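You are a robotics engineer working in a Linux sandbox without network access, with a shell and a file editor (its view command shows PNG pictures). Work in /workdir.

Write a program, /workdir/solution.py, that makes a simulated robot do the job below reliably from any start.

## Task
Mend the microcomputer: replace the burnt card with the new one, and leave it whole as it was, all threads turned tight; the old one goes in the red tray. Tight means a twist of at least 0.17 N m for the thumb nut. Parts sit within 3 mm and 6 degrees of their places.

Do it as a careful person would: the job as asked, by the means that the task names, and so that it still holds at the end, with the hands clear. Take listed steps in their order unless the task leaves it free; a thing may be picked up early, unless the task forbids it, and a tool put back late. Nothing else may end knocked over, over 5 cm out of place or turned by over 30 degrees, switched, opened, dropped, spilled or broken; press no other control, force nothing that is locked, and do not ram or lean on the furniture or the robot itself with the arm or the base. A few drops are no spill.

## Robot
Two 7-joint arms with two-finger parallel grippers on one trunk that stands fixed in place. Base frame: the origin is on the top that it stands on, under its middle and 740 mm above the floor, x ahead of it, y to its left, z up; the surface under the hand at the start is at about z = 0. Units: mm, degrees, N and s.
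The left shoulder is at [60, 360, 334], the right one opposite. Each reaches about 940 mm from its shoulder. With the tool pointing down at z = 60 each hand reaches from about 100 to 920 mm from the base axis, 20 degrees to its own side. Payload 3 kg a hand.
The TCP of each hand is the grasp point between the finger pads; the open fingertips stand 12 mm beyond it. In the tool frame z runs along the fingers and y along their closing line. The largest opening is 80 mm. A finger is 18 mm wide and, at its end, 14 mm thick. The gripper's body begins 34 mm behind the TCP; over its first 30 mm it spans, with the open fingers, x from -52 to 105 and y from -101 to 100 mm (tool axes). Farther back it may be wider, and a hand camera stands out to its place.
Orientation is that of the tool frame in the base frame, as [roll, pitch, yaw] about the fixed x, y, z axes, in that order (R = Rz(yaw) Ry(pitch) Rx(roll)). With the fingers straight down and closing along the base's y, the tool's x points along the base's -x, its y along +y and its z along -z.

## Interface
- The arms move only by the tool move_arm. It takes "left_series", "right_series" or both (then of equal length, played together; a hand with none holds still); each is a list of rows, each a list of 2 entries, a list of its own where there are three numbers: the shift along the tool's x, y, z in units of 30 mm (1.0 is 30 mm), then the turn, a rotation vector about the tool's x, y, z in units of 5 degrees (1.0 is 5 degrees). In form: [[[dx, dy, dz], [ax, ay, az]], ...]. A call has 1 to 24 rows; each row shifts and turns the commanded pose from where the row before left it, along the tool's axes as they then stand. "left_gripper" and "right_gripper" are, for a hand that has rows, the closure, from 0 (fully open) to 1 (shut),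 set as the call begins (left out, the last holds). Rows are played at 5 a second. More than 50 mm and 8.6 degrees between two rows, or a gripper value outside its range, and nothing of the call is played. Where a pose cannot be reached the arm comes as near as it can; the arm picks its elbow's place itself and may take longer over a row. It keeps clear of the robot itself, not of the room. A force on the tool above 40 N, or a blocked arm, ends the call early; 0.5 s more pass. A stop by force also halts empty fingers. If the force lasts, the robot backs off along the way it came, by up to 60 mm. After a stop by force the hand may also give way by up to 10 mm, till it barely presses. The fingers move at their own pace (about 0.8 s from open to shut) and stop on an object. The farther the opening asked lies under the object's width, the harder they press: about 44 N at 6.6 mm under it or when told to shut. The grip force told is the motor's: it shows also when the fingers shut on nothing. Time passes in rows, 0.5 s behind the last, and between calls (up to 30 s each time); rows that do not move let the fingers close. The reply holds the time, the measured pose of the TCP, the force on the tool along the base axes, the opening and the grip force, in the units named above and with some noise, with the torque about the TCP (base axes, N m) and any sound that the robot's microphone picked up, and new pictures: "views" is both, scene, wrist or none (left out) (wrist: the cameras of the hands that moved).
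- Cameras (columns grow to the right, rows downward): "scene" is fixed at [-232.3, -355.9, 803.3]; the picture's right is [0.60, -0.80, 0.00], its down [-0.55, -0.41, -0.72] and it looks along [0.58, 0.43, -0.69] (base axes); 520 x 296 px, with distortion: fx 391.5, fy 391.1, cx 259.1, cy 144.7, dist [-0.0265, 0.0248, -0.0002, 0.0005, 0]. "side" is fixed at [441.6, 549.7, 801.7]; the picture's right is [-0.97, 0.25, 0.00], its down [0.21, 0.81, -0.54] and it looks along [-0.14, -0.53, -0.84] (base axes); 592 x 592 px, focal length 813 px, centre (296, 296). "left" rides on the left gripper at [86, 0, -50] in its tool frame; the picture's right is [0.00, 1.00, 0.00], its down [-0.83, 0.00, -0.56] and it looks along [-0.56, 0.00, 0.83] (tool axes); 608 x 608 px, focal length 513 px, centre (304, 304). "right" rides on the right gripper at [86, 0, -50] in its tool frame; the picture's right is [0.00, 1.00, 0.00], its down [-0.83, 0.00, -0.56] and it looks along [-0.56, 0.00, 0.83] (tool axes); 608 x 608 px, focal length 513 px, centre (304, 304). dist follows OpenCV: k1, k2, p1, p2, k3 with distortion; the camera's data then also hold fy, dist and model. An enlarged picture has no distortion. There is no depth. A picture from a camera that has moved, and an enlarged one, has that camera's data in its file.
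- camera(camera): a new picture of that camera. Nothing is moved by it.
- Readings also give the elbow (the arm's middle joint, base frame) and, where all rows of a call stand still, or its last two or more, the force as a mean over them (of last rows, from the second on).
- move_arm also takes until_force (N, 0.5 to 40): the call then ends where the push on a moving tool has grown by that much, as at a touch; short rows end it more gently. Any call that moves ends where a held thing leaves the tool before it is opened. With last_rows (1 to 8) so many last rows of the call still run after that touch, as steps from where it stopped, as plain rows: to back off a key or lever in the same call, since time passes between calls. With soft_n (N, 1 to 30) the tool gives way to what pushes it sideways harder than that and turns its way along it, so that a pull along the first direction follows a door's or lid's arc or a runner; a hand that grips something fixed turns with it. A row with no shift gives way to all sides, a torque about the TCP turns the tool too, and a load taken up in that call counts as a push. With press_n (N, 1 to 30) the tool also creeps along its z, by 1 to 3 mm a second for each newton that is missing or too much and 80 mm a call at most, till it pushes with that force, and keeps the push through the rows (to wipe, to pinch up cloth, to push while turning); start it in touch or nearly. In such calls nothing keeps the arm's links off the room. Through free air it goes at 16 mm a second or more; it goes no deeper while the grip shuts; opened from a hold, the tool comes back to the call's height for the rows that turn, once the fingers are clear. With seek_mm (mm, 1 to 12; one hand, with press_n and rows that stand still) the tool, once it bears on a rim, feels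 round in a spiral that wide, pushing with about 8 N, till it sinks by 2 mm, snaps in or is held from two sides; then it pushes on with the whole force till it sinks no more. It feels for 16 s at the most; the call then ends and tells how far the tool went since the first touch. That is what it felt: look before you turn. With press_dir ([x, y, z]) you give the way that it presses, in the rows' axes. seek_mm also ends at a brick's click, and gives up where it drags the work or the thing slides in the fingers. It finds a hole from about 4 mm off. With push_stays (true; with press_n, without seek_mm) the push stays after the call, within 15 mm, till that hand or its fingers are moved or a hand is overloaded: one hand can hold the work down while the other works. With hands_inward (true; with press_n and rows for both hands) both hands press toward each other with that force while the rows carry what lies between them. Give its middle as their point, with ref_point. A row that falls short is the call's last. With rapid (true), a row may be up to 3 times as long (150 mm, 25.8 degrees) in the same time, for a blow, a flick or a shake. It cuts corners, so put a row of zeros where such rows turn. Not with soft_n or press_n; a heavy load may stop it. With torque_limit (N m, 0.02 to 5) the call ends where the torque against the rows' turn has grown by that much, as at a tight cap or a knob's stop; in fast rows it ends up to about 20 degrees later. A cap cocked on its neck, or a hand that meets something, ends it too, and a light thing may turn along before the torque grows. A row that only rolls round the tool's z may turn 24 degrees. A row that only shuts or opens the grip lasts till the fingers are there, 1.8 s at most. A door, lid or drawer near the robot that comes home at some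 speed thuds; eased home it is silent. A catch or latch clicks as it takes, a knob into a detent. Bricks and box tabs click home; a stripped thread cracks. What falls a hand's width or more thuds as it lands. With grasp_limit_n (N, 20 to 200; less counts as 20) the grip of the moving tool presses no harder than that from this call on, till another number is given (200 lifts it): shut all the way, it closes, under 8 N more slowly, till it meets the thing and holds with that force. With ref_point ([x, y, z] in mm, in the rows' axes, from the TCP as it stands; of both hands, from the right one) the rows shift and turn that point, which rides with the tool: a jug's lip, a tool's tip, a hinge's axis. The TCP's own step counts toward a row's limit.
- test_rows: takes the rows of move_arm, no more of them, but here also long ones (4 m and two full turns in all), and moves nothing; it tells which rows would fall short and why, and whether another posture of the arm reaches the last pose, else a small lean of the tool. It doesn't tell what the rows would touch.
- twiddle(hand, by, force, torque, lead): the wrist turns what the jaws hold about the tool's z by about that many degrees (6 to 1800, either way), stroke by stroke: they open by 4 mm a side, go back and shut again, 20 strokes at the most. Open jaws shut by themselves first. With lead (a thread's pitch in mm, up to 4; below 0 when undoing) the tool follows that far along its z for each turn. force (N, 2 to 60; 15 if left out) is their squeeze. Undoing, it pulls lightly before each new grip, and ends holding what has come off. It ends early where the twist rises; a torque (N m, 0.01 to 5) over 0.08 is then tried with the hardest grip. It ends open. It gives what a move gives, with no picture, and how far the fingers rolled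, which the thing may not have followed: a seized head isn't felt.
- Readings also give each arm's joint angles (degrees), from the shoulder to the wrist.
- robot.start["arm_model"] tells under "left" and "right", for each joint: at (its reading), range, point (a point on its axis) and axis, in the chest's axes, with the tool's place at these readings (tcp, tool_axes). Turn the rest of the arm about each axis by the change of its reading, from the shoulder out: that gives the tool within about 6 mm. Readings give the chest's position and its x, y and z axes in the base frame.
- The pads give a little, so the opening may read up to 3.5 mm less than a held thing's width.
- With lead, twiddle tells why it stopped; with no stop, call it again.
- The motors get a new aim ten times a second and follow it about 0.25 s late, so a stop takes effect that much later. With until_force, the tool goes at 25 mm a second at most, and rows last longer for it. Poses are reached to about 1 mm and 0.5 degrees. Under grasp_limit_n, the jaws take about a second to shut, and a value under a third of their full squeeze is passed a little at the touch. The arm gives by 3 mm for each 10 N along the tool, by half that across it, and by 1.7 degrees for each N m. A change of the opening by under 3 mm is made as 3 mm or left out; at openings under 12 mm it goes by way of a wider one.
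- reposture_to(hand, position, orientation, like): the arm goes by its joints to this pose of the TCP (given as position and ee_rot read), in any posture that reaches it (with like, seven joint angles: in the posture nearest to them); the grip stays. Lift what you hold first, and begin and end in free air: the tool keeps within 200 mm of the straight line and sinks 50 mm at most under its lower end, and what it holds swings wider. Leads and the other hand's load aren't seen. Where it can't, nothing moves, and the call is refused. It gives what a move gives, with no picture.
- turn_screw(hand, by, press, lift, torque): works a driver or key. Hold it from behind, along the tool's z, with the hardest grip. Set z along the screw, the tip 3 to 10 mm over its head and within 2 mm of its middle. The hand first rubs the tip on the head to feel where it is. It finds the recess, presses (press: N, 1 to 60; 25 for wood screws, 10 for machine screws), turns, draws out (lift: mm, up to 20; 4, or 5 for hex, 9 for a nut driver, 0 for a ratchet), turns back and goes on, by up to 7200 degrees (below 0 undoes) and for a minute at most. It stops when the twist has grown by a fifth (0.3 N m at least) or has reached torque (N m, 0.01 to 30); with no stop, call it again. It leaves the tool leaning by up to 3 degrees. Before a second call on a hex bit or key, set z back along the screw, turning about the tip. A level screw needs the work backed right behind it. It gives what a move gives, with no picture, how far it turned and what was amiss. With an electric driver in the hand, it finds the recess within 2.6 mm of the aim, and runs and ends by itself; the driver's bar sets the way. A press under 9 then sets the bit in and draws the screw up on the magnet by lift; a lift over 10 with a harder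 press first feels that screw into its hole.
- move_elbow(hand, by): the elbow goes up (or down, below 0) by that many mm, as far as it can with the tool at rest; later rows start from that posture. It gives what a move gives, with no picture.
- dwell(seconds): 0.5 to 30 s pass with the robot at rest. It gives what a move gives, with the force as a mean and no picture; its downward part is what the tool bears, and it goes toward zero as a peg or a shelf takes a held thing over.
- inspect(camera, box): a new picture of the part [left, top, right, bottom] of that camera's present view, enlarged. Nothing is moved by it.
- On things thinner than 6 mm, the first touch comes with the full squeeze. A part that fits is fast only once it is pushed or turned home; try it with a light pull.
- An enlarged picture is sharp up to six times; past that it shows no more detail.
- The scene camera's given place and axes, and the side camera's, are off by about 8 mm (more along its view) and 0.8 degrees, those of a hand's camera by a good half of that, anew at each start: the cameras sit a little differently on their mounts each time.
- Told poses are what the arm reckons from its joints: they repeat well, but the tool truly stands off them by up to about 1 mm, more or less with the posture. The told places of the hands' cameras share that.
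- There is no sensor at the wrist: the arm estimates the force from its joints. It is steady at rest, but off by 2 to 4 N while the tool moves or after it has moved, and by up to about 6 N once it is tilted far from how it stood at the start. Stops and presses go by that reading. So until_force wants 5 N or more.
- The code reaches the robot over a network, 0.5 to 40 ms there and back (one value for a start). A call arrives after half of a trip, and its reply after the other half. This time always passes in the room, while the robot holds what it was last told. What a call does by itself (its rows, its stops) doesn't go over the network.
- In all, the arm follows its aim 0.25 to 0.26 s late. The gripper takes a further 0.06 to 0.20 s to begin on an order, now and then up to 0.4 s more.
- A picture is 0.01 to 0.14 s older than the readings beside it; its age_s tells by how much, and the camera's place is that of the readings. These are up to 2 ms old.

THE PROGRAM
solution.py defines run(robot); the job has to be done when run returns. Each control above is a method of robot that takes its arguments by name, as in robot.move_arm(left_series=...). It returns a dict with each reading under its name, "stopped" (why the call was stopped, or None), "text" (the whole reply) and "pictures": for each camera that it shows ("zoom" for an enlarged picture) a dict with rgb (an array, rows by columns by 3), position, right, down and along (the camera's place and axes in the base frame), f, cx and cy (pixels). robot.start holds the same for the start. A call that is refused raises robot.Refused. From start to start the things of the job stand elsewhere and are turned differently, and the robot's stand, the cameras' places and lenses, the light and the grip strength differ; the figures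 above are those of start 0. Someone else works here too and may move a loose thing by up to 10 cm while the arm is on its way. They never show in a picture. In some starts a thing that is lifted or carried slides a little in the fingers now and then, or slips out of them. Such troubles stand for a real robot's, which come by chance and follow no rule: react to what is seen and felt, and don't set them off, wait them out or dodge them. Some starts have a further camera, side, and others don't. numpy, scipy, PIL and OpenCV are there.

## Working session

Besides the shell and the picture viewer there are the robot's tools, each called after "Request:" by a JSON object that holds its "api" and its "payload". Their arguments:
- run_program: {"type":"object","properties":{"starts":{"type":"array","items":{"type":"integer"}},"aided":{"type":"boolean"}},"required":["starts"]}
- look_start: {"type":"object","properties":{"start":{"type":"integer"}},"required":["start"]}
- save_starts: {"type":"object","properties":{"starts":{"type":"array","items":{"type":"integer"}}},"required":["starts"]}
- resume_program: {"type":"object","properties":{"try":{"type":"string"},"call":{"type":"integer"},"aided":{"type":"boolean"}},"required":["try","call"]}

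Start 0 reads:
t: 0.0
left_position: [567.8, 220.2, 290.0]
left_ee_rot: [180.0, 0.0, 180.0]
left_wrist_force: [0.0, 0.0, 0.0]
left_ft_torque: [0.0, 0.0, 0.0]
left_width: 79.9
left_grasp_force: 0.1
left_joint angles: [10.3, -0.9, 5.1, 126.2, 0.1, 54.8, 15.3]
left_elbow: [134.0, 339.1, 650.9]
right_position: [543.1, -358.7, 312.8]
right_ee_rot: [180.0, 0.0, 180.0]
right_wrist_force: [0.0, 0.0, 0.0]
right_ft_torque: [0.0, 0.0, 0.0]
right_width: 79.9
right_grasp_force: 0.1
right_joint angles: [0.4, -9.7, -0.2, 132.6, 0.0, 57.1, 0.2]
right_elbow: [88.1, -359.9, 659.1]
chest position: [-0.1, 0.0, 333.8]
chest axes: [[1.0, 0.0, 0.0], [0.0, 1.0, 0.0], [0.0, 0.0, 1.0]]
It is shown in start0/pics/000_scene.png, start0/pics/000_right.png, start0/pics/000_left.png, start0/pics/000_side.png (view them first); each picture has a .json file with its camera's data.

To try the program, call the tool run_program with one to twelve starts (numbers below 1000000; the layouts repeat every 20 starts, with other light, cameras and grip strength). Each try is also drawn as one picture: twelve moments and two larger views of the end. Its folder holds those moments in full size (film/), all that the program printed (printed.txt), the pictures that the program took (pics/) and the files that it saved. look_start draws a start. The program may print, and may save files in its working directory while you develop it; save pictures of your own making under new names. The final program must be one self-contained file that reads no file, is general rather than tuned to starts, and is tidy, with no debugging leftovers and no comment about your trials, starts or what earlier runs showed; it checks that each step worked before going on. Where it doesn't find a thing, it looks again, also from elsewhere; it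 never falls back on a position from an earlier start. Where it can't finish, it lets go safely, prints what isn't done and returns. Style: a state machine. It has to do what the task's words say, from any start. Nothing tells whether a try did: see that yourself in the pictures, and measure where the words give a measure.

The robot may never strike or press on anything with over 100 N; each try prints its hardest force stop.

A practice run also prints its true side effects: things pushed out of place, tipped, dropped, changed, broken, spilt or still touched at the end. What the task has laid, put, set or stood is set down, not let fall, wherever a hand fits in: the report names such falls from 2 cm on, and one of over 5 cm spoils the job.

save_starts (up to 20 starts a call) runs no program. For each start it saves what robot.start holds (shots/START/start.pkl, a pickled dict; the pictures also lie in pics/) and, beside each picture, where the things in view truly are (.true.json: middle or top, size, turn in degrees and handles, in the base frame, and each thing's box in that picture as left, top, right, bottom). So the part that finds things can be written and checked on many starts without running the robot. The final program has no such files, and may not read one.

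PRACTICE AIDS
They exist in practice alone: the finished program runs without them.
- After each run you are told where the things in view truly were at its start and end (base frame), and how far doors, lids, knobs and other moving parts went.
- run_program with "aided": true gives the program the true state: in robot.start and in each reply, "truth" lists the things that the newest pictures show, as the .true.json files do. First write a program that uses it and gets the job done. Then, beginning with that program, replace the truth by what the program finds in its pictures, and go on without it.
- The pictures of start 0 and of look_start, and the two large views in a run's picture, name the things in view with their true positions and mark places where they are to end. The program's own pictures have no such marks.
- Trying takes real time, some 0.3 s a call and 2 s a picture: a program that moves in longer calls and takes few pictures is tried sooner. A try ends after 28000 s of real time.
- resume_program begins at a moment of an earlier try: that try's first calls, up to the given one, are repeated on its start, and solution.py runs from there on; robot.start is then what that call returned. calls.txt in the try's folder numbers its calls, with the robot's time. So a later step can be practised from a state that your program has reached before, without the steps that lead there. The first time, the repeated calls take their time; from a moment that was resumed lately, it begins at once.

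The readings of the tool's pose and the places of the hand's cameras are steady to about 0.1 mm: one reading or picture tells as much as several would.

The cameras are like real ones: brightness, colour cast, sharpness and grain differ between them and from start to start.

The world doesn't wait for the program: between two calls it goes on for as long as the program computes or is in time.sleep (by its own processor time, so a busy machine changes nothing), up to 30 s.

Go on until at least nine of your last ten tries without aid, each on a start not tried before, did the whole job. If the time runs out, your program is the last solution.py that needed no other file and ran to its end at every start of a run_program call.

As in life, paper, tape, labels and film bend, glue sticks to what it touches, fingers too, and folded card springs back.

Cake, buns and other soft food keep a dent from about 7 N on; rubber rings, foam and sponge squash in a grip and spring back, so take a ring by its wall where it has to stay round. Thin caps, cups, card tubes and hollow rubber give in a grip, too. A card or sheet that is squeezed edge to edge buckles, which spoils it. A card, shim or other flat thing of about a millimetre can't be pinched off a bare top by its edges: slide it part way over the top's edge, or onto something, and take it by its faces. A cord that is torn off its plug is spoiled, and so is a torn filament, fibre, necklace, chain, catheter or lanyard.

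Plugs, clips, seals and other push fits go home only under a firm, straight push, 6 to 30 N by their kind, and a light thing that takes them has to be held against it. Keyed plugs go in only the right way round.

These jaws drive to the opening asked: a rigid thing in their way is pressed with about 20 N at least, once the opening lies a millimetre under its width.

```bash
cd /workdir; ls -laR . | head -50; for f in start0/pics/*.json; do echo $f; cat $f; echo; done; nproc; free -g; python3 -c "import cv2, scipy, numpy; print(cv2.__version__, scipy.__version__, numpy.__version__)"
```

```text
.:
total 16
drwxr-xr-x  4 agent agent 4096 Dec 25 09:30 .
drwxr-xr-x 22 root  root  4096 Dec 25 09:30 ..
drwxr-xr-x  2 agent agent 4096 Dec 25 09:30 pics
drwxr-xr-x  3 agent agent 4096 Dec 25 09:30 start0

./pics:
total 8
drwxr-xr-x 2 agent agent 4096 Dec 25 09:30 .
drwxr-xr-x 4 agent agent 4096 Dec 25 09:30 ..

./start0:
total 12
drwxr-xr-x 3 agent agent 4096 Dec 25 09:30 .
drwxr-xr-x 4 agent agent 4096 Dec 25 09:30 ..
drwxr-xr-x 2 agent agent 4096 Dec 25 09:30 pics

./start0/pics:
total 1764
drwxr-xr-x 2 agent agent   4096 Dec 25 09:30 .
drwxr-xr-x 3 agent agent   4096 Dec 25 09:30 ..
-rw-r--r-- 1 agent agent    192 Jan  1  1970 000_left.json
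-rw-r--r-- 1 agent agent 462879 Jan  1  1970 000_left.png
-rw-r--r-- 1 agent agent    189 Jan  1  1970 000_right.json
-rw-r--r-- 1 agent agent 528219 Jan  1  1970 000_right.png
-rw-r--r-- 1 agent agent    276 Jan  1  1970 000_scene.json
-rw-r--r-- 1 agent agent 233745 Jan  1  1970 000_scene.png
-rw-r--r-- 1 agent agent    194 Jan  1  1970 000_side.json
-rw-r--r-- 1 agent agent 546178 Jan  1  1970 000_side.png
start0/pics/000_left.json
{"position": [481.1, 220.7, 340.1], "right": [0.0011, 1.0, 0.0016], "down": [0.8264, -0.0018, 0.5632], "along": [0.5632, 0.0006, -0.8264], "f": 513.1, "cx": 304.0, "cy": 304.0, "age_s": 0.026}
start0/pics/000_right.json
{"position": [457.8, -358.0, 362.3], "right": [0.001, 1.0, 0.001], "down": [0.826, -0.0014, 0.5636], "along": [0.5636, 0.0002, -0.826], "f": 513.1, "cx": 304.0, "cy": 304.0, "age_s": 0.026}
start0/pics/000_scene.json
{"position": [-232.3, -355.9, 803.3], "right": [0.5969, -0.8023, 0.0], "down": [-0.5532, -0.4115, -0.7243], "along": [0.5812, 0.4323, -0.6894], "f": 391.5, "cx": 259.1, "cy": 144.7, "fy": 391.1, "dist": [-0.0265, 0.0248, -0.0002, 0.0005, 0], "model": "radial", "age_s": 0.098}
start0/pics/000_side.json
{"position": [441.6, 549.7, 801.7], "right": [-0.9675, 0.2528, 0.0], "down": [0.2124, 0.8126, -0.5427], "along": [-0.1372, -0.525, -0.8399], "f": 813.3, "cx": 296.0, "cy": 296.0, "age_s": 0.112}
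2
               total        used        free      shared  buff/cache   available
Mem:               3           0           3           0           0           3
Swap:              0           0           0
4.12.0 1.16.1 2.3.5
```

View /workdir/start0/pics/000_scene.png

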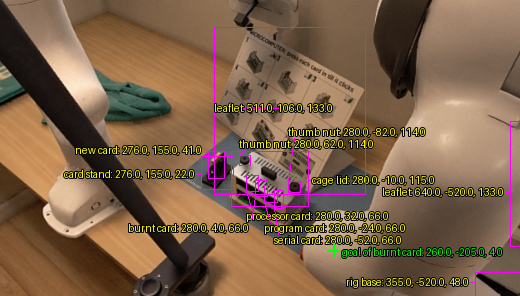

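View /workdir/start0/pics/000_right.png

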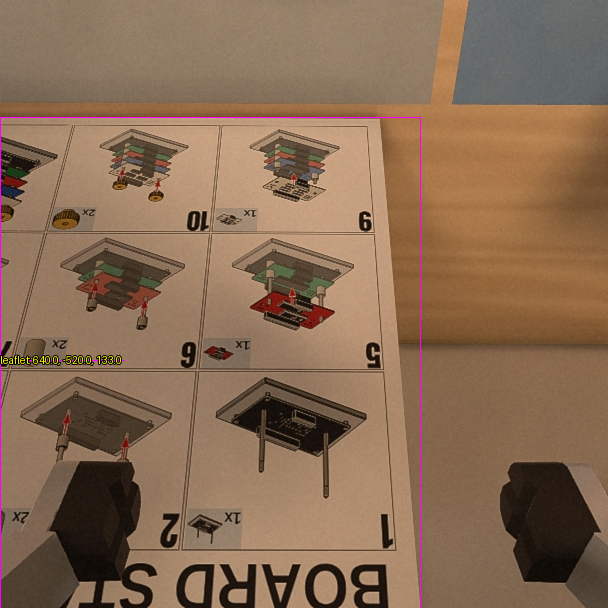

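View /workdir/start0/pics/000_left.png

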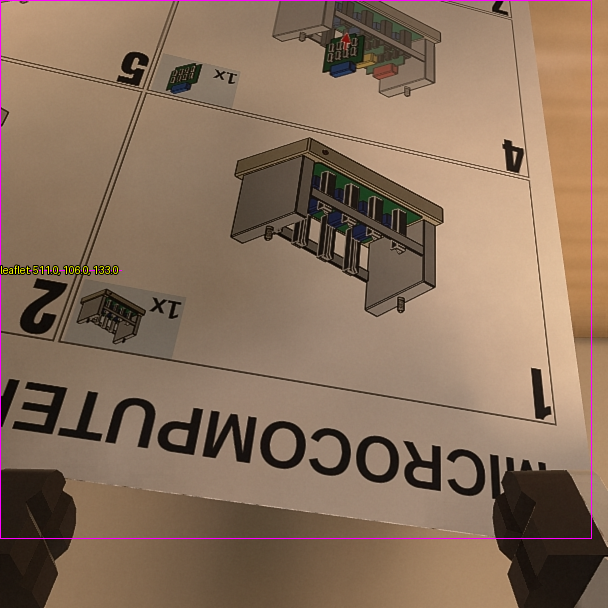

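View /workdir/start0/pics/000_side.png

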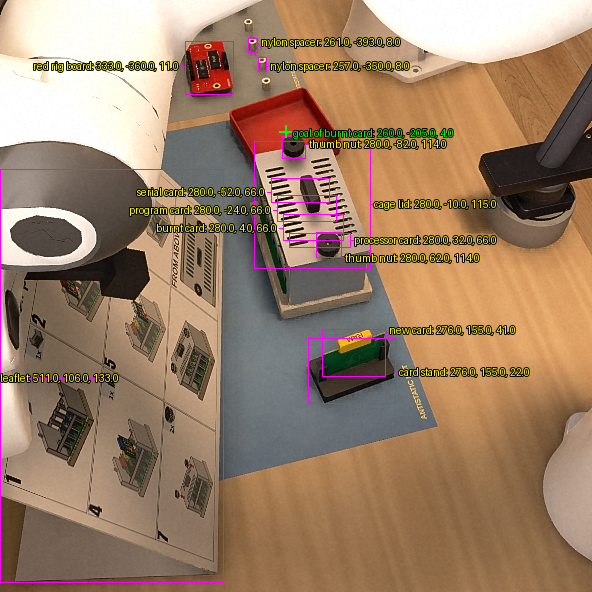

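Request:
{"api": "save_starts", "payload": {"starts": [0,1,2,3,4,5,6,7,8,9,10,11,12,13,14,15,16,17,18,19]}}

```text
shots/0: start.pkl, pics/000_scene.true.json, pics/000_right.true.json, pics/000_left.true.json, pics/000_side.true.json
shots/1: start.pkl, pics/000_scene.true.json, pics/000_right.true.json, pics/000_left.true.json, pics/000_side.true.json
shots/2: start.pkl, pics/000_scene.true.json, pics/000_right.true.json, pics/000_left.true.json, pics/000_side.true.json
shots/3: start.pkl, pics/000_scene.true.json, pics/000_right.true.json, pics/000_left.true.json, pics/000_side.true.json
shots/4: start.pkl, pics/000_scene.true.json, pics/000_right.true.json, pics/000_left.true.json, pics/000_side.true.json
shots/5: start.pkl, pics/000_scene.true.json, pics/000_right.true.json, pics/000_left.true.json, pics/000_side.true.json
shots/6: start.pkl, pics/000_scene.true.json, pics/000_right.true.json, pics/000_left.true.json, pics/000_side.true.json
shots/7: start.pkl, pics/000_scene.true.json, pics/000_right.true.json, pics/000_left.true.json, pics/000_side.true.json
shots/8: start.pkl, pics/000_scene.true.json, pics/000_right.true.json, pics/000_left.true.json, pics/000_side.true.json
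shots/9: start.pkl, pics/000_scene.true.json, pics/000_right.true.json, pics/000_left.true.json, pics/000_side.true.json
shots/10: start.pkl, pics/000_scene.true.json, pics/000_right.true.json, pics/000_left.true.json, pics/000_side.true.json
shots/11: start.pkl, pics/000_scene.true.json, pics/000_right.true.json, pics/000_left.true.json, pics/000_side.true.json
shots/12: start.pkl, pics/000_scene.true.json, pics/000_right.true.json, pics/000_left.true.json, pics/000_side.true.json
shots/13: start.pkl, pics/000_scene.true.json, pics/000_right.true.json, pics/000_left.true.json, pics/000_side.true.json
shots/14: start.pkl, pics/000_scene.true.json, pics/000_right.true.json, pics/000_left.true.json, pics/000_side.true.json
shots/15: start.pkl, pics/000_scene.true.json, pics/000_right.true.json, pics/000_left.true.json, pics/000_side.true.json
shots/16: start.pkl, pics/000_scene.true.json, pics/000_right.true.json, pics/000_left.true.json, pics/000_side.true.json
shots/17: start.pkl, pics/000_scene.true.json, pics/000_right.true.json, pics/000_left.true.json, pics/000_side.true.json
shots/18: start.pkl, pics/000_scene.true.json, pics/000_right.true.json, pics/000_left.true.json, pics/000_side.true.json
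shots/19: start.pkl, pics/000_scene.true.json, pics/000_right.true.json, pics/000_left.true.json, pics/000_side.true.json
```

```bash
cd /workdir; ls shots/0 shots/0/pics; cat shots/0/pics/000_side.true.json; echo; cat shots/0/pics/000_scene.true.json; echo; python3 -c "
import pickle
d=pickle.load(open('shots/0/start.pkl','rb'))
for k,v in d.items():
    if k=='pictures':
        for c,p in v.items(): print(c,{a:(b if a!='rgb' else b.shape) for a,b in p.items()})
    else: print(k,repr(v))
"
```

```text
shots/0:
pics
start.pkl

shots/0/pics:
000_left.json
000_left.png
000_left.true.json
000_right.json
000_right.png
000_right.true.json
000_scene.json
000_scene.png
000_scene.true.json
000_side.json
000_side.png
000_side.true.json
{"time_s": 0.0, "things": [{"name": "cage lid", "centre": [280.0, -10.0, 115.0], "size": [164.0, 90.0, 25.0], "yaw": -90.0, "tilt": 0, "foot_top_z": [103.0, 128.0], "box": [254, 141, 370, 268]}, {"name": "processor card", "centre": [280.0, 32.0, 66.0], "size": [9.0, 70.0, 70.0], "yaw": -90.0, "tilt": 0, "foot_top_z": [31.0, 101.0], "box": [289, 233, 350, 247]}, {"name": "new card", "centre": [276.0, 155.0, 41.0], "size": [9.0, 70.0, 70.0], "yaw": -83.0, "tilt": 1, "foot_top_z": [6.0, 76.0], "box": [322, 329, 385, 376]}, {"name": "program card", "centre": [280.0, -24.0, 66.0], "size": [9.0, 70.0, 70.0], "yaw": -90.0, "tilt": 0, "foot_top_z": [31.0, 101.0], "box": [277, 195, 336, 221]}, {"name": "serial card", "centre": [280.0, -52.0, 66.0], "size": [9.0, 70.0, 70.0], "yaw": -90.0, "tilt": 0, "foot_top_z": [31.0, 101.0], "box": [271, 178, 329, 202]}, {"name": "thumb nut", "centre": [280.0, 62.0, 114.0], "size": [23.0, 23.0, 17.0], "yaw": -90.0, "tilt": 0, "foot_top_z": [105.0, 122.0], "box": [316, 232, 341, 257]}, {"name": "thumb nut", "centre":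 [280.0, -82.0, 114.0], "size": [23.0, 23.0, 17.0], "yaw": -90.0, "tilt": 0, "foot_top_z": [105.0, 122.0], "box": [282, 136, 305, 158]}, {"name": "burnt card", "centre": [280.0, 4.0, 66.0], "size": [9.0, 70.0, 70.0], "yaw": -90.0, "tilt": 0, "foot_top_z": [31.0, 101.0], "box": [283, 214, 343, 240]}, {"name": "red tray", "top": [260.0, -205.0, 4.0], "size": [106.0, 106.0], "yaw": 100.0}, {"name": "leaflet", "centre": [511.0, 106.0, 133.0], "size": [420.0, 193.0, 265.0], "yaw": -103.0, "tilt": 0, "foot_top_z": [0.0, 265.0], "box": [0, 169, 223, 582]}, {"name": "leaflet", "centre": [640.0, -520.0, 133.0], "size": [420.0, 193.0, 265.0], "yaw": -90.0, "tilt": 0, "foot_top_z": [0.0, 265.0]}, {"name": "red rig board", "centre": [333.0, -360.0, 11.0], "size": [100.0, 56.0, 23.0], "yaw": -93.0, "tilt": 0, "foot_top_z": [0.0, 23.0], "box": [185, 41, 233, 94]}, {"name": "rig base", "centre": [355.0, -520.0, 48.0], "size": [140.0, 94.0, 96.0], "yaw": -90.0, "tilt": 0, "foot_top_z": [0.0, 96.0]}, {"name": "card stand", "centre": [276.0, 155.0, 22.0], "size": [48.0, 84.0, 44.0], "yaw": -83.0, "tilt": 0, "foot_top_z": [0.0, 44.0], "box": [308, 338, 395, 403]}, {"name": "nylon spacer", "centre": [261.0, -393.0, 8.0], "size": [11.0, 11.0, 15.0], "yaw": -90.0, "tilt": 0, "foot_top_z": [0.0, 15.0], "box": [248, 38, 257, 52]}, {"name": "nylon spacer", "centre": [257.0, -350.0, 8.0], "size": [11.0, 11.0, 15.0], "yaw": -90.0, "tilt": 0, "foot_top_z": [0.0, 15.0], "box": [258, 57, 266, 71]}]}
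{"time_s": 0.0, "things": [{"name": "cage lid", "centre": [280.0, -10.0, 115.0], "size": [164.0, 90.0, 25.0], "yaw": -90.0, "tilt": 0, "foot_top_z": [103.0, 128.0], "box": [231, 151, 308, 206]}, {"name": "processor card", "centre": [280.0, 32.0, 66.0], "size": [9.0, 70.0, 70.0], "yaw": -90.0, "tilt": 0, "foot_top_z": [31.0, 101.0], "box": [246, 175, 258, 191]}, {"name": "new card", "centre": [276.0, 155.0, 41.0], "size": [9.0, 70.0, 70.0], "yaw": -83.0, "tilt": 1, "foot_top_z": [6.0, 76.0], "box": [208, 151, 224, 178]}, {"name": "program card", "centre": [280.0, -24.0, 66.0], "size": [9.0, 70.0, 70.0], "yaw": -90.0, "tilt": 0, "foot_top_z": [31.0, 101.0], "box": [264, 185, 277, 202]}, {"name": "serial card", "centre": [280.0, -52.0, 66.0], "size": [9.0, 70.0, 70.0], "yaw": -90.0, "tilt": 0, "foot_top_z": [31.0, 101.0], "box": [274, 190, 283, 208]}, {"name": "thumb nut", "centre": [280.0, 62.0, 114.0], "size": [23.0, 23.0, 17.0], "yaw": -90.0, "tilt": 0, "foot_top_z": [105.0, 122.0], "box": [239, 155, 250, 165]}, {"name": "thumb nut", "centre": [280.0, -82.0, 114.0], "size": [23.0, 23.0, 17.0], "yaw": -90.0, "tilt": 0, "foot_top_z": [105.0, 122.0], "box": [288, 181, 300, 192]}, {"name": "burnt card", "centre": [280.0, 4.0, 66.0], "size": [9.0, 70.0, 70.0], "yaw": -90.0, "tilt": 0, "foot_top_z": [31.0, 101.0], "box": [255, 180, 267, 196]}, {"name": "red tray", "top": [260.0, -205.0, 4.0], "size": [106.0, 106.0], "yaw": 100.0}, {"name": "leaflet", "centre": [511.0, 106.0, 133.0], "size": [420.0, 193.0, 265.0], "yaw": -103.0, "tilt": 0, "foot_top_z": [0.0, 265.0], "box": [214, 27, 365, 194]}, {"name": "leaflet", "centre": [640.0, -520.0, 133.0], "size": [420.0, 193.0, 265.0], "yaw": -90.0, "tilt": 0, "foot_top_z": [0.0, 265.0], "box": [510, 121, 528, 246]}, {"name": "red rig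 board", "centre": [333.0, -360.0, 11.0], "size": [100.0, 56.0, 23.0], "yaw": -93.0, "tilt": 0, "foot_top_z": [0.0, 23.0]}, {"name": "rig base", "centre": [355.0, -520.0, 48.0], "size": [140.0, 94.0, 96.0], "yaw": -90.0, "tilt": 0, "foot_top_z": [0.0, 96.0], "box": [475, 272, 527, 297]}, {"name": "card stand", "centre": [276.0, 155.0, 22.0], "size": [48.0, 84.0, 44.0], "yaw": -83.0, "tilt": 0, "foot_top_z": [0.0, 44.0], "box": [201, 156, 233, 189]}, {"name": "nylon spacer", "centre": [261.0, -393.0, 8.0], "size": [11.0, 11.0, 15.0], "yaw": -90.0, "tilt": 0, "foot_top_z": [0.0, 15.0]}, {"name": "nylon spacer", "centre": [257.0, -350.0, 8.0], "size": [11.0, 11.0, 15.0], "yaw": -90.0, "tilt": 0, "foot_top_z": [0.0, 15.0]}]}
stopped None
text 't: 0.0\nleft_position: [567.8, 220.2, 290.0]\nleft_ee_rot: [180.0, 0.0, 180.0]\nleft_wrist_force: [0.0, 0.0, 0.0]\nleft_ft_torque: [0.0, 0.0, 0.0]\nleft_width: 79.9\nleft_grasp_force: 0.1\nleft_joint angles: [10.3, -0.9, 5.1, 126.2, 0.1, 54.8, 15.3]\nleft_elbow: [134.0, 339.1, 650.9]\nright_position: [543.1, -358.7, 312.8]\nright_ee_rot: [180.0, 0.0, 180.0]\nright_wrist_force: [0.0, 0.0, 0.0]\nright_ft_torque: [0.0, 0.0, 0.0]\nright_width: 79.9\nright_grasp_force: 0.1\nright_joint angles: [0.4, -9.7, -0.2, 132.6, 0.0, 57.1, 0.2]\nright_elbow: [88.1, -359.9, 659.1]\nchest position: [-0.1, 0.0, 333.8]\nchest axes: [[1.0, 0.0, 0.0], [0.0, 1.0, 0.0], [0.0, 0.0, 1.0]]'
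t 0.0
left_position [567.8, 220.2, 290.0]
left_ee_rot [180.0, 0.0, 180.0]
left_wrist_force [0.0, 0.0, 0.0]
left_ft_torque [0.0, 0.0, 0.0]
left_width 79.9
left_grasp_force 0.1
left_joint angles [10.3, -0.9, 5.1, 126.2, 0.1, 54.8, 15.3]
left_elbow [134.0, 339.1, 650.9]
right_position [543.1, -358.7, 312.8]
right_ee_rot [180.0, 0.0, 180.0]
right_wrist_force [0.0, 0.0, 0.0]
right_ft_torque [0.0, 0.0, 0.0]
right_width 79.9
right_grasp_force 0.1
right_joint angles [0.4, -9.7, -0.2, 132.6, 0.0, 57.1, 0.2]
right_elbow [88.1, -359.9, 659.1]
chest position [-0.1, 0.0, 333.8]
chest axes [[1.0, 0.0, 0.0], [0.0, 1.0, 0.0], [0.0, 0.0, 1.0]]
scene {'position': array([-232.3, -355.9,  803.3]), 'right': array([ 0.5969, -0.8023,  0.    ]), 'down': array([-0.5532, -0.4115, -0.7243]), 'along': array([ 0.5812,  0.4323, -0.6894]), 'f': 391.5, 'cx': 259.1, 'cy': 144.7, 'fy': 391.1, 'dist': array([-0.0265,  0.0248, -0.0002,  0.0005,  0.    ]), 'model': 'radial', 'age_s': 0.098, 'rgb': (296, 520, 3)}
right {'position': array([ 457.8, -358. ,  362.3]), 'right': array([0.001, 1.   , 0.001]), 'down': array([ 0.826 , -0.0014,  0.5636]), 'along': array([ 5.636e-01,  2.000e-04, -8.260e-01]), 'f': 513.1, 'cx': 304.0, 'cy': 304.0, 'age_s': 0.026, 'rgb': (608, 608, 3)}
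left {'position': array([481.1, 220.7, 340.1]), 'right': array([0.0011, 1.    , 0.0016]), 'down': array([ 0.8264, -0.0018,  0.5632]), 'along': array([ 5.632e-01,  6.000e-04, -8.264e-01]), 'f': 513.1, 'cx': 304.0, 'cy': 304.0, 'age_s': 0.026, 'rgb': (608, 608, 3)}
side {'position': array([441.6, 549.7, 801.7]), 'right': array([-0.9675,  0.2528,  0.    ]), 'down': array([ 0.2124,  0.8126, -0.5427]), 'along': array([-0.1372, -0.525 , -0.8399]), 'f': 813.3, 'cx': 296.0, 'cy': 296.0, 'age_s': 0.112, 'rgb': (592, 592, 3)}
arm_model {'left': {'at': [10.26, -0.94, 5.13, 126.18, 0.08, 54.76, 15.33], 'range': [[-164.0, 164.0], [-99.0, 99.0], [-164.0, 164.0], [6.0, 174.0], [-164.0, 164.0], [-33.0, 179.0], [-209.0, 119.0]], 'point': [[60.0, 360.0, 0.0], [60.0, 360.0, 0.0], [54.9, 360.9, 316.0], [134.4, 339.0, 317.3], [482.7, 243.4, 163.1], [482.7, 243.4, 163.1], [567.6, 220.1, 56.1]], 'axis': [[0.0, 0.0, -1.0], [0.1781, 0.984, 0.0], [0.0162, -0.0029, -0.9999], [0.2654, 0.9641, 0.0015], [-0.7876, 0.2159, 0.5771], [0.2646, 0.9644, 0.0004], [0.0001, -0.0004, 1.0]], 'slides': [False, False, False, False, False, False, False], 'tcp': [567.6, 220.2, -43.9], 'tool_axes': [[-1.0, 0.0003, 0.0001], [0.0003, 1.0, 0.0004], [-0.0001, 0.0004, -1.0]]}, 'right': {'at': [0.36, -9.7, -0.2, 132.63, -0.04, 57.07, 0.18], 'range': [[-164.0, 164.0], [-99.0, 99.0], [-164.0, 164.0], [6.0, 174.0], [-164.0, 164.0], [-33.0, 179.0], [-209.0, 119.0]], 'point': [[60.0, -360.0, 0.0], [60.0, -360.0, 0.0], [6.8, -360.3, 311.5], [88.1, -360.1, 325.4], [455.2, -359.0, 185.9], [455.2, -359.0, 185.9], [543.2, -358.7, 78.9]], 'axis': [[0.0, 0.0, 1.0], [-0.0062, 1.0, 0.0], [-0.1684, -0.001, 0.9857], [-0.0028, 1.0, 0.0006], [0.8393, 0.0027, -0.5437], [-0.0032, 1.0, 0.0001], [0.0, 0.0001, -1.0]], 'slides': [False, False, False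, False, False, False, False], 'tcp': [543.2, -358.7, -21.1], 'tool_axes': [[-1.0, -0.0001, 0.0], [-0.0001, 1.0, 0.0001], [0.0, 0.0001, -1.0]]}}
```

```bash
cd /workdir; cat > /tmp/list.py <<'E'
import pickle,json,glob
for s in range(20):
    d=pickle.load(open(f'shots/{s}/start.pkl','rb'))
    print('==',s,list(d['pictures']),d['left_position'],d['left_ee_rot'],d['right_position'],d['right_ee_rot'],d['chest position'], d['pictures']['scene']['position'],d['pictures']['scene']['rgb'].shape,d['pictures']['left']['rgb'].shape, d['arm_model']['left']['point'][0])
    t=json.load(open(f'shots/{s}/pics/000_scene.true.json'))
    print('   ','; '.join(f"{x['name']} {[int(v) for v in x.get('centre',x.get('top'))]} {int(x['yaw'])}" for x in t['things']))
E
python3 /tmp/list.py
python3 -c "
import cv2,numpy as np
ims=[cv2.resize(cv2.imread(f'shots/{s}/pics/000_scene.png'),(520,296)) for s in range(20)]
cv2.imwrite('/tmp/m.png',np.vstack([np.hstack(ims[i*4:i*4+4]) for i in range(5)]))
"
```

```text
== 0 ['scene', 'right', 'left', 'side'] [567.8, 220.2, 290.0] [180.0, 0.0, 180.0] [543.1, -358.7, 312.8] [180.0, 0.0, 180.0] [-0.1, 0.0, 333.8] [-232.3 -355.9  803.3] (296, 520, 3) (608, 608, 3) [60.0, 360.0, 0.0]
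    cage lid [280, -10, 115] -90; processor card [280, 32, 66] -90; new card [276, 155, 41] -83; program card [280, -24, 66] -90; serial card [280, -52, 66] -90; thumb nut [280, 62, 114] -90; thumb nut [280, -82, 114] -90; burnt card [280, 4, 66] -90; red tray [260, -205, 4] 100; leaflet [511, 106, 133] -103; leaflet [640, -520, 133] -90; red rig board [333, -360, 11] -93; rig base [355, -520, 48] -90; card stand [276, 155, 22] -83; nylon spacer [261, -393, 8] -90; nylon spacer [257, -350, 8] -90
== 1 ['scene', 'right', 'left', 'side'] [547.2, 362.7, 329.1] [-180.0, 0.1, -179.9] [529.3, -174.0, 325.9] [-180.0, 0.0, -180.0] [-0.0, 0.0, 333.9] [ 401.5 -771.8  502.3] (296, 520, 3) (608, 608, 3) [60.0, 360.0, 0.0]
    cage lid [180, 40, 115] -90; new card [89, 186, 41] -96; program card [180, 26, 66] -90; serial card [180, -2, 66] -90; thumb nut [180, 112, 114] -90; thumb nut [180, -32, 114] -90; burnt card [180, 54, 66] -90; red tray [114, -157, 4] 69; leaflet [444, 163, 133] -86; leaflet [540, -470, 133] -90; white rig board [323, -310, 11] -88
== 2 ['scene', 'right', 'left', 'side'] [496.5, 452.7, 311.5] [-180.0, 0.1, -180.0] [560.9, -108.0, 328.6] [179.9, 0.1, 180.0] [0.2, -0.1, 334.0] [-407.  -329.5  423.5] (296, 520, 3) (608, 608, 3) [60.0, 360.0, 0.0]
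    cage lid [280, 90, 115] -90; processor card [280, 132, 66] -90; new card [241, 236, 41] -92; program card [280, 76, 66] -90; serial card [280, 48, 66] -90; thumb nut [280, 162, 114] -90; thumb nut [280, 18, 114] -90; burnt card [280, 104, 66] -90; red tray [213, -75, 4] 79; leaflet [616, 37, 133] -100; white rig board [423, -260, 11] -88; leaflet [640, -420, 133] -90; red rig board [333, -260, 11] -93; nylon spacer [261, -207, 8] -90
== 3 ['scene', 'right', 'left', 'side'] [600.3, 88.0, 299.2] [180.0, 0.0, 180.0] [488.0, -307.1, 330.6] [-180.0, 0.0, 180.0] [0.0, 0.1, 334.1] [-540.   742.2  457.7] (296, 520, 3) (608, 608, 3) [60.0, 360.0, 0.0]
    cage lid [230, -10, 115] -90; processor card [230, 32, 66] -90; new card [178, 128, 41] -95; program card [230, -24, 66] -90; serial card [230, -52, 66] -90; thumb nut [230, 62, 114] -90; thumb nut [230, -82, 114] -90; burnt card [230, 4, 66] -90; red tray [195, -215, 4] 98; leaflet [570, 14, 133] -84; leaflet [590, -520, 133] -90; white rig board [373, -360, 11] -88; red rig board [283, -360, 11] -93; nylon spacer [211, -307, 8] -90; rig base [305, -520, 48] -90; nylon spacer [207, -350, 8] -90
== 4 ['scene', 'right', 'left', 'side'] [553.9, 157.2, 276.3] [180.0, 0.0, -179.9] [454.3, -255.4, 341.4] [180.0, 0.0, 180.0] [0.0, 0.0, 334.1] [-443.6 -420.8  340.7] (296, 520, 3) (608, 608, 3) [60.0, 360.0, 0.0]
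    cage lid [280, -10, 115] -90; processor card [280, 32, 66] -90; new card [180, 170, 41] -76; program card [280, -24, 66] -90; serial card [280, -52, 66] -90; thumb nut [280, 62, 114] -90; thumb nut [280, -82, 114] -90; burnt card [280, 4, 66] -90; red tray [230, -189, 4] 70; leaflet [525, 114, 133] -106; white rig board [423, -360, 11] -88; card cage [280, -10, 58] -90; red tray [230, -189, 13] -110; leaflet [640, -520, 133] -90; nylon spacer [257, -436, 8] -90; rig base [355, -520, 48] -90
== 5 ['scene', 'right', 'left', 'side'] [570.1, 101.4, 326.3] [180.0, -0.1, 180.0] [458.3, -278.5, 315.2] [179.9, 0.0, 180.0] [-0.1, -0.0, 334.1] [  97.5 -838.7  342.1] (296, 520, 3) (608, 608, 3) [60.0, 360.0, 0.0]
    cage lid [230, -10, 115] -90; processor card [230, 32, 66] -90; new card [196, 158, 41] -74; program card [230, -24, 66] -90; serial card [230, -52, 66] -90; thumb nut [230, 62, 114] -90; thumb nut [230, -82, 114] -90; burnt card [230, 4, 66] -90; red tray [259, -207, 4] 124; leaflet [544, 1, 133] -86; white rig board [373, -360, 11] -88; leaflet [590, -520, 133] -90; red rig board [283, -360, 11] -93; red tray [259, -207, 13] -56; nylon spacer [211, -307, 8] -90; nylon spacer [207, -350, 8] -90
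== 6 ['scene', 'right', 'left', 'side'] [544.9, 148.1, 277.3] [-179.9, 0.1, 180.0] [617.7, -316.2, 280.4] [180.0, 0.0, 179.9] [-0.1, -0.0, 334.0] [480.3 773.  391.4] (296, 520, 3) (608, 608, 3) [60.0, 360.0, 0.0]
    cage lid [280, -10, 115] -90; new card [157, 144, 41] -77; thumb nut [280, 62, 114] -90; thumb nut [280, -82, 114] -90; leaflet [602, -51, 133] -102; leaflet [640, -520, 133] -90; white rig board [423, -360, 11] -88; red rig board [333, -360, 11] -93; card cage [280, -10, 58] -90; red tray [324, -213, 13] -89; rig base [355, -520, 48] -90
== 7 ['scene', 'right', 'left', 'side'] [587.8, 366.4, 373.1] [180.0, 0.0, 180.0] [614.7, -144.7, 319.5] [-180.0, 0.0, -179.9] [0.1, 0.1, 334.1] [  406.6 -1043.1   647.7] (296, 520, 3) (608, 608, 3) [60.0, 360.0, 0.0]
    cage lid [280, 90, 115] -90; processor card [280, 132, 66] -90; new card [156, 141, 41] -102; program card [280, 76, 66] -90; serial card [280, 48, 66] -90; thumb nut [280, 162, 114] -90; thumb nut [280, 18, 114] -90; burnt card [280, 104, 66] -90; red tray [249, -94, 4] 98; leaflet [637, 73, 133] -92; leaflet [640, -420, 133] -90; white rig board [423, -260, 11] -88; red rig board [333, -260, 11] -93
== 8 ['scene', 'right', 'left', 'side'] [645.8, -22.2, 321.4] [-179.9, 0.1, 180.0] [491.3, -458.2, 278.9] [-180.0, 0.0, -179.9] [-0.1, -0.0, 334.1] [144.2 757.3 390.5] (296, 520, 3) (608, 608, 3) [60.0, 360.0, 0.0]
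    cage lid [230, -60, 115] -90; processor card [230, -18, 66] -90; new card [139, 103, 41] -106; program card [230, -74, 66] -90; serial card [230, -102, 66] -90; thumb nut [230, 12, 114] -90; thumb nut [230, -132, 114] -90; burnt card [230, -46, 66] -90; red tray [206, -231, 4] 80; leaflet [590, -570, 133] -90; leaflet [494, -38, 133] -104; white rig board [373, -410, 11] -88; red rig board [283, -410, 11] -93; rig base [305, -570, 48] -90; nylon spacer [211, -443, 8] -90; nylon spacer [207, -486, 8] -90
== 9 ['scene', 'right', 'left', 'side'] [488.6, 351.6, 296.1] [180.0, 0.0, 180.0] [470.6, -118.0, 369.1] [-180.0, 0.0, -180.0] [0.0, -0.1, 334.0] [-89.6  11.6 887. ] (296, 520, 3) (608, 608, 3) [60.0, 360.0, 0.0]
    cage lid [180, 40, 115] -90; new card [198, 197, 41] -109; program card [180, 26, 66] -90; serial card [180, -2, 66] -90; thumb nut [180, 112, 114] -90; thumb nut [180, -32, 114] -90; burnt card [180, 54, 66] -90; red tray [161, -127, 4] 100; leaflet [426, 8, 133] -94; white rig board [323, -310, 11] -88; card stand [198, 198, 22] -109
== 10 ['scene', 'right', 'left', 'side'] [481.6, 374.6, 356.4] [180.0, 0.0, 180.0] [622.6, -75.7, 321.8] [-180.0, 0.0, 180.0] [0.0, 0.0, 334.0] [ 502.5 -662.1  493.4] (296, 520, 3) (608, 608, 3) [60.0, 360.0, 0.0]
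    cage lid [280, 90, 115] -90; processor card [280, 132, 66] -90; new card [144, 150, 41] -61; program card [280, 76, 66] -90; serial card [280, 48, 66] -90; thumb nut [280, 162, 114] -90; thumb nut [280, 18, 114] -90; burnt card [280, 104, 66] -90; red tray [174, -77, 4] 93; leaflet [527, 119, 133] -86; leaflet [640, -420, 133] -90
== 11 ['scene', 'right', 'left', 'side'] [608.7, 215.0, 286.6] [-180.0, 0.0, -180.0] [575.1, -270.5, 284.5] [179.9, 0.1, 179.9] [0.1, -0.0, 334.0] [227.3 676.5 618.8] (296, 520, 3) (608, 608, 3) [60.0, 360.0, 0.0]
    cage lid [280, -10, 115] -90; new card [309, 138, 41] -113; thumb nut [280, 62, 114] -90; thumb nut [280, -82, 114] -90; red tray [306, -196, 4] 97; leaflet [549, -6, 133] -102; white rig board [423, -360, 11] -88; leaflet [640, -520, 133] -90; red rig board [333, -360, 11] -93; red tray [306, -196, 13] -83; card stand [309, 138, 22] -113; nylon spacer [261, -307, 8] -90; nylon spacer [257, -350, 8] -90; rig base [355, -520, 48] -90; nylon spacer [261, -393, 8] -90
== 12 ['scene', 'right', 'left', 'side'] [592.2, 337.7, 308.9] [180.0, 0.0, -180.0] [516.6, -187.3, 358.4] [180.0, 0.1, -179.9] [-0.0, 0.1, 334.0] [-375.5 -426.1  451.1] (296, 520, 3) (608, 608, 3) [60.0, 360.0, 0.0]
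    cage lid [230, 40, 115] -90; processor card [230, 82, 66] -90; new card [269, 215, 41] -66; program card [230, 26, 66] -90; serial card [230, -2, 66] -90; thumb nut [230, 112, 114] -90; thumb nut [230, -32, 114] -90; burnt card [230, 54, 66] -90; red tray [247, -162, 4] 0; leaflet [501, 22, 133] -106; white rig board [373, -310, 11] -88; leaflet [590, -470, 133] -90; red rig board [283, -310, 11] -93; red tray [247, -162, 13] -180
== 13 ['scene', 'right', 'left', 'side'] [505.2, 242.7, 285.4] [-179.9, 0.1, -179.9] [606.3, -175.6, 349.3] [-180.0, -0.1, -180.0] [-0.1, 0.0, 333.8] [ 488.3 -738.3  466.5] (296, 520, 3) (608, 608, 3) [60.0, 360.0, 0.0]
    cage lid [280, 40, 115] -90; processor card [280, 82, 66] -90; new card [292, 207, 41] -72; program card [280, 26, 66] -90; serial card [280, -2, 66] -90; thumb nut [280, 112, 114] -90; thumb nut [280, -32, 114] -90; burnt card [280, 54, 66] -90; red tray [332, -161, 4] 86; leaflet [577, 145, 133] -71; card stand [292, 207, 22] -72; card cage [280, 40, 58] -90; leaflet [640, -470, 133] -90; white rig board [423, -310, 11] -88; red tray [332, -161, 13] -94
== 14 ['scene', 'right', 'left', 'side'] [541.0, 174.5, 370.2] [-180.0, 0.0, -179.9] [480.4, -341.0, 330.5] [180.0, 0.0, 180.0] [0.1, 0.1, 334.0] [-436.   471.4  406.8] (296, 520, 3) (608, 608, 3) [60.0, 360.0, 0.0]
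    cage lid [230, -10, 115] -90; processor card [230, 32, 66] -90; new card [145, 136, 41] -127; program card [230, -24, 66] -90; serial card [230, -52, 66] -90; thumb nut [230, 62, 114] -90; thumb nut [230, -82, 114] -90; burnt card [230, 4, 66] -90; red tray [290, -222, 4] 96; leaflet [590, -520, 133] -90; white rig board [373, -360, 11] -88; leaflet [544, -53, 133] -77; red rig board [283, -360, 11] -93; red tray [290, -222, 13] -84; rig base [305, -520, 48] -90; nylon spacer [211, -307, 8] -90
== 15 ['scene', 'right', 'left', 'side'] [474.5, 102.1, 379.3] [180.0, 0.0, -180.0] [542.9, -374.4, 315.1] [-179.9, 0.1, -179.9] [0.1, 0.0, 334.1] [-761.4  594.5  489.1] (296, 520, 3) (608, 608, 3) [60.0, 360.0, 0.0]
    cage lid [180, -10, 115] -90; processor card [180, 32, 66] -90; new card [128, 171, 41] -86; program card [180, -24, 66] -90; serial card [180, -52, 66] -90; thumb nut [180, 62, 114] -90; thumb nut [180, -82, 114] -90; burnt card [180, 4, 66] -90; red tray [140, -199, 4] 114; leaflet [540, -520, 133] -90; leaflet [417, -26, 133] -72; white rig board [323, -360, 11] -88; red rig board [233, -360, 11] -93; rig base [255, -520, 48] -90
== 16 ['scene', 'right', 'left', 'side'] [440.3, 276.7, 321.7] [-180.0, 0.0, -180.0] [592.6, -101.8, 293.9] [-180.0, 0.0, 180.0] [0.2, 0.2, 334.2] [-677.8 -605.1  496.8] (296, 520, 3) (608, 608, 3) [60.0, 360.0, 0.0]
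    cage lid [280, 90, 115] -90; processor card [280, 132, 66] -90; new card [152, 185, 41] -81; program card [280, 76, 66] -90; serial card [280, 48, 66] -90; thumb nut [280, 162, 114] -90; thumb nut [280, 18, 114] -90; burnt card [280, 104, 66] -90; red tray [326, -106, 4] 92; leaflet [575, 127, 133] -108; card cage [280, 90, 58] -90; leaflet [640, -420, 133] -90; red tray [326, -106, 13] -88; card stand [152, 185, 22] -81
== 17 ['scene', 'right', 'left', 'side'] [555.5, 361.4, 300.6] [-180.0, 0.1, -180.0] [510.3, -162.1, 355.1] [179.9, 0.0, -180.0] [-0.3, -0.1, 334.1] [ 95.8 842.9 536.4] (296, 520, 3) (608, 608, 3) [60.0, 360.0, 0.0]
    cage lid [230, 40, 115] -90; processor card [230, 82, 66] -90; new card [313, 206, 41] -126; program card [230, 26, 66] -90; thumb nut [230, 112, 114] -90; thumb nut [230, -32, 114] -90; burnt card [230, 54, 66] -90; red tray [305, -158, 4] 111; leaflet [553, 69, 133] -94; white rig board [373, -310, 11] -88; red tray [305, -158, 13] -69; card stand [313, 207, 22] -126; leaflet [590, -470, 133] -90; red rig board [283, -310, 11] -93
== 18 ['scene', 'right', 'left', 'side'] [555.5, 353.7, 359.5] [180.0, 0.1, -179.9] [624.2, -122.3, 362.4] [180.0, 0.1, -180.0] [0.1, 0.1, 334.0] [ 488.7 -731.6  496.9] (296, 520, 3) (608, 608, 3) [60.0, 360.0, 0.0]
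    cage lid [230, 90, 115] -90; processor card [230, 132, 66] -90; new card [102, 117, 41] -128; program card [230, 76, 66] -90; serial card [230, 48, 66] -90; thumb nut [230, 162, 114] -90; thumb nut [230, 18, 114] -90; burnt card [230, 104, 66] -90; red tray [263, -102, 4] 118; leaflet [515, 185, 133] -85; leaflet [590, -420, 133] -90
== 19 ['scene', 'right', 'left', 'side'] [488.5, 383.9, 379.1] [-180.0, 0.1, 180.0] [524.3, -9.3, 329.0] [180.0, 0.0, 180.0] [-0.0, 0.1, 334.0] [116.2 907.8 500.5] (296, 520, 3) (608, 608, 3) [60.0, 360.0, 0.0]
    cage lid [230, 90, 115] -90; processor card [230, 132, 66] -90; new card [272, 271, 41] -87; program card [230, 76, 66] -90; serial card [230, 48, 66] -90; thumb nut [230, 162, 114] -90; thumb nut [230, 18, 114] -90; burnt card [230, 104, 66] -90; red tray [176, -107, 4] 90; leaflet [517, 86, 133] -96; card cage [230, 90, 58] -90; white rig board [373, -260, 11] -88; card stand [272, 271, 22] -87
```

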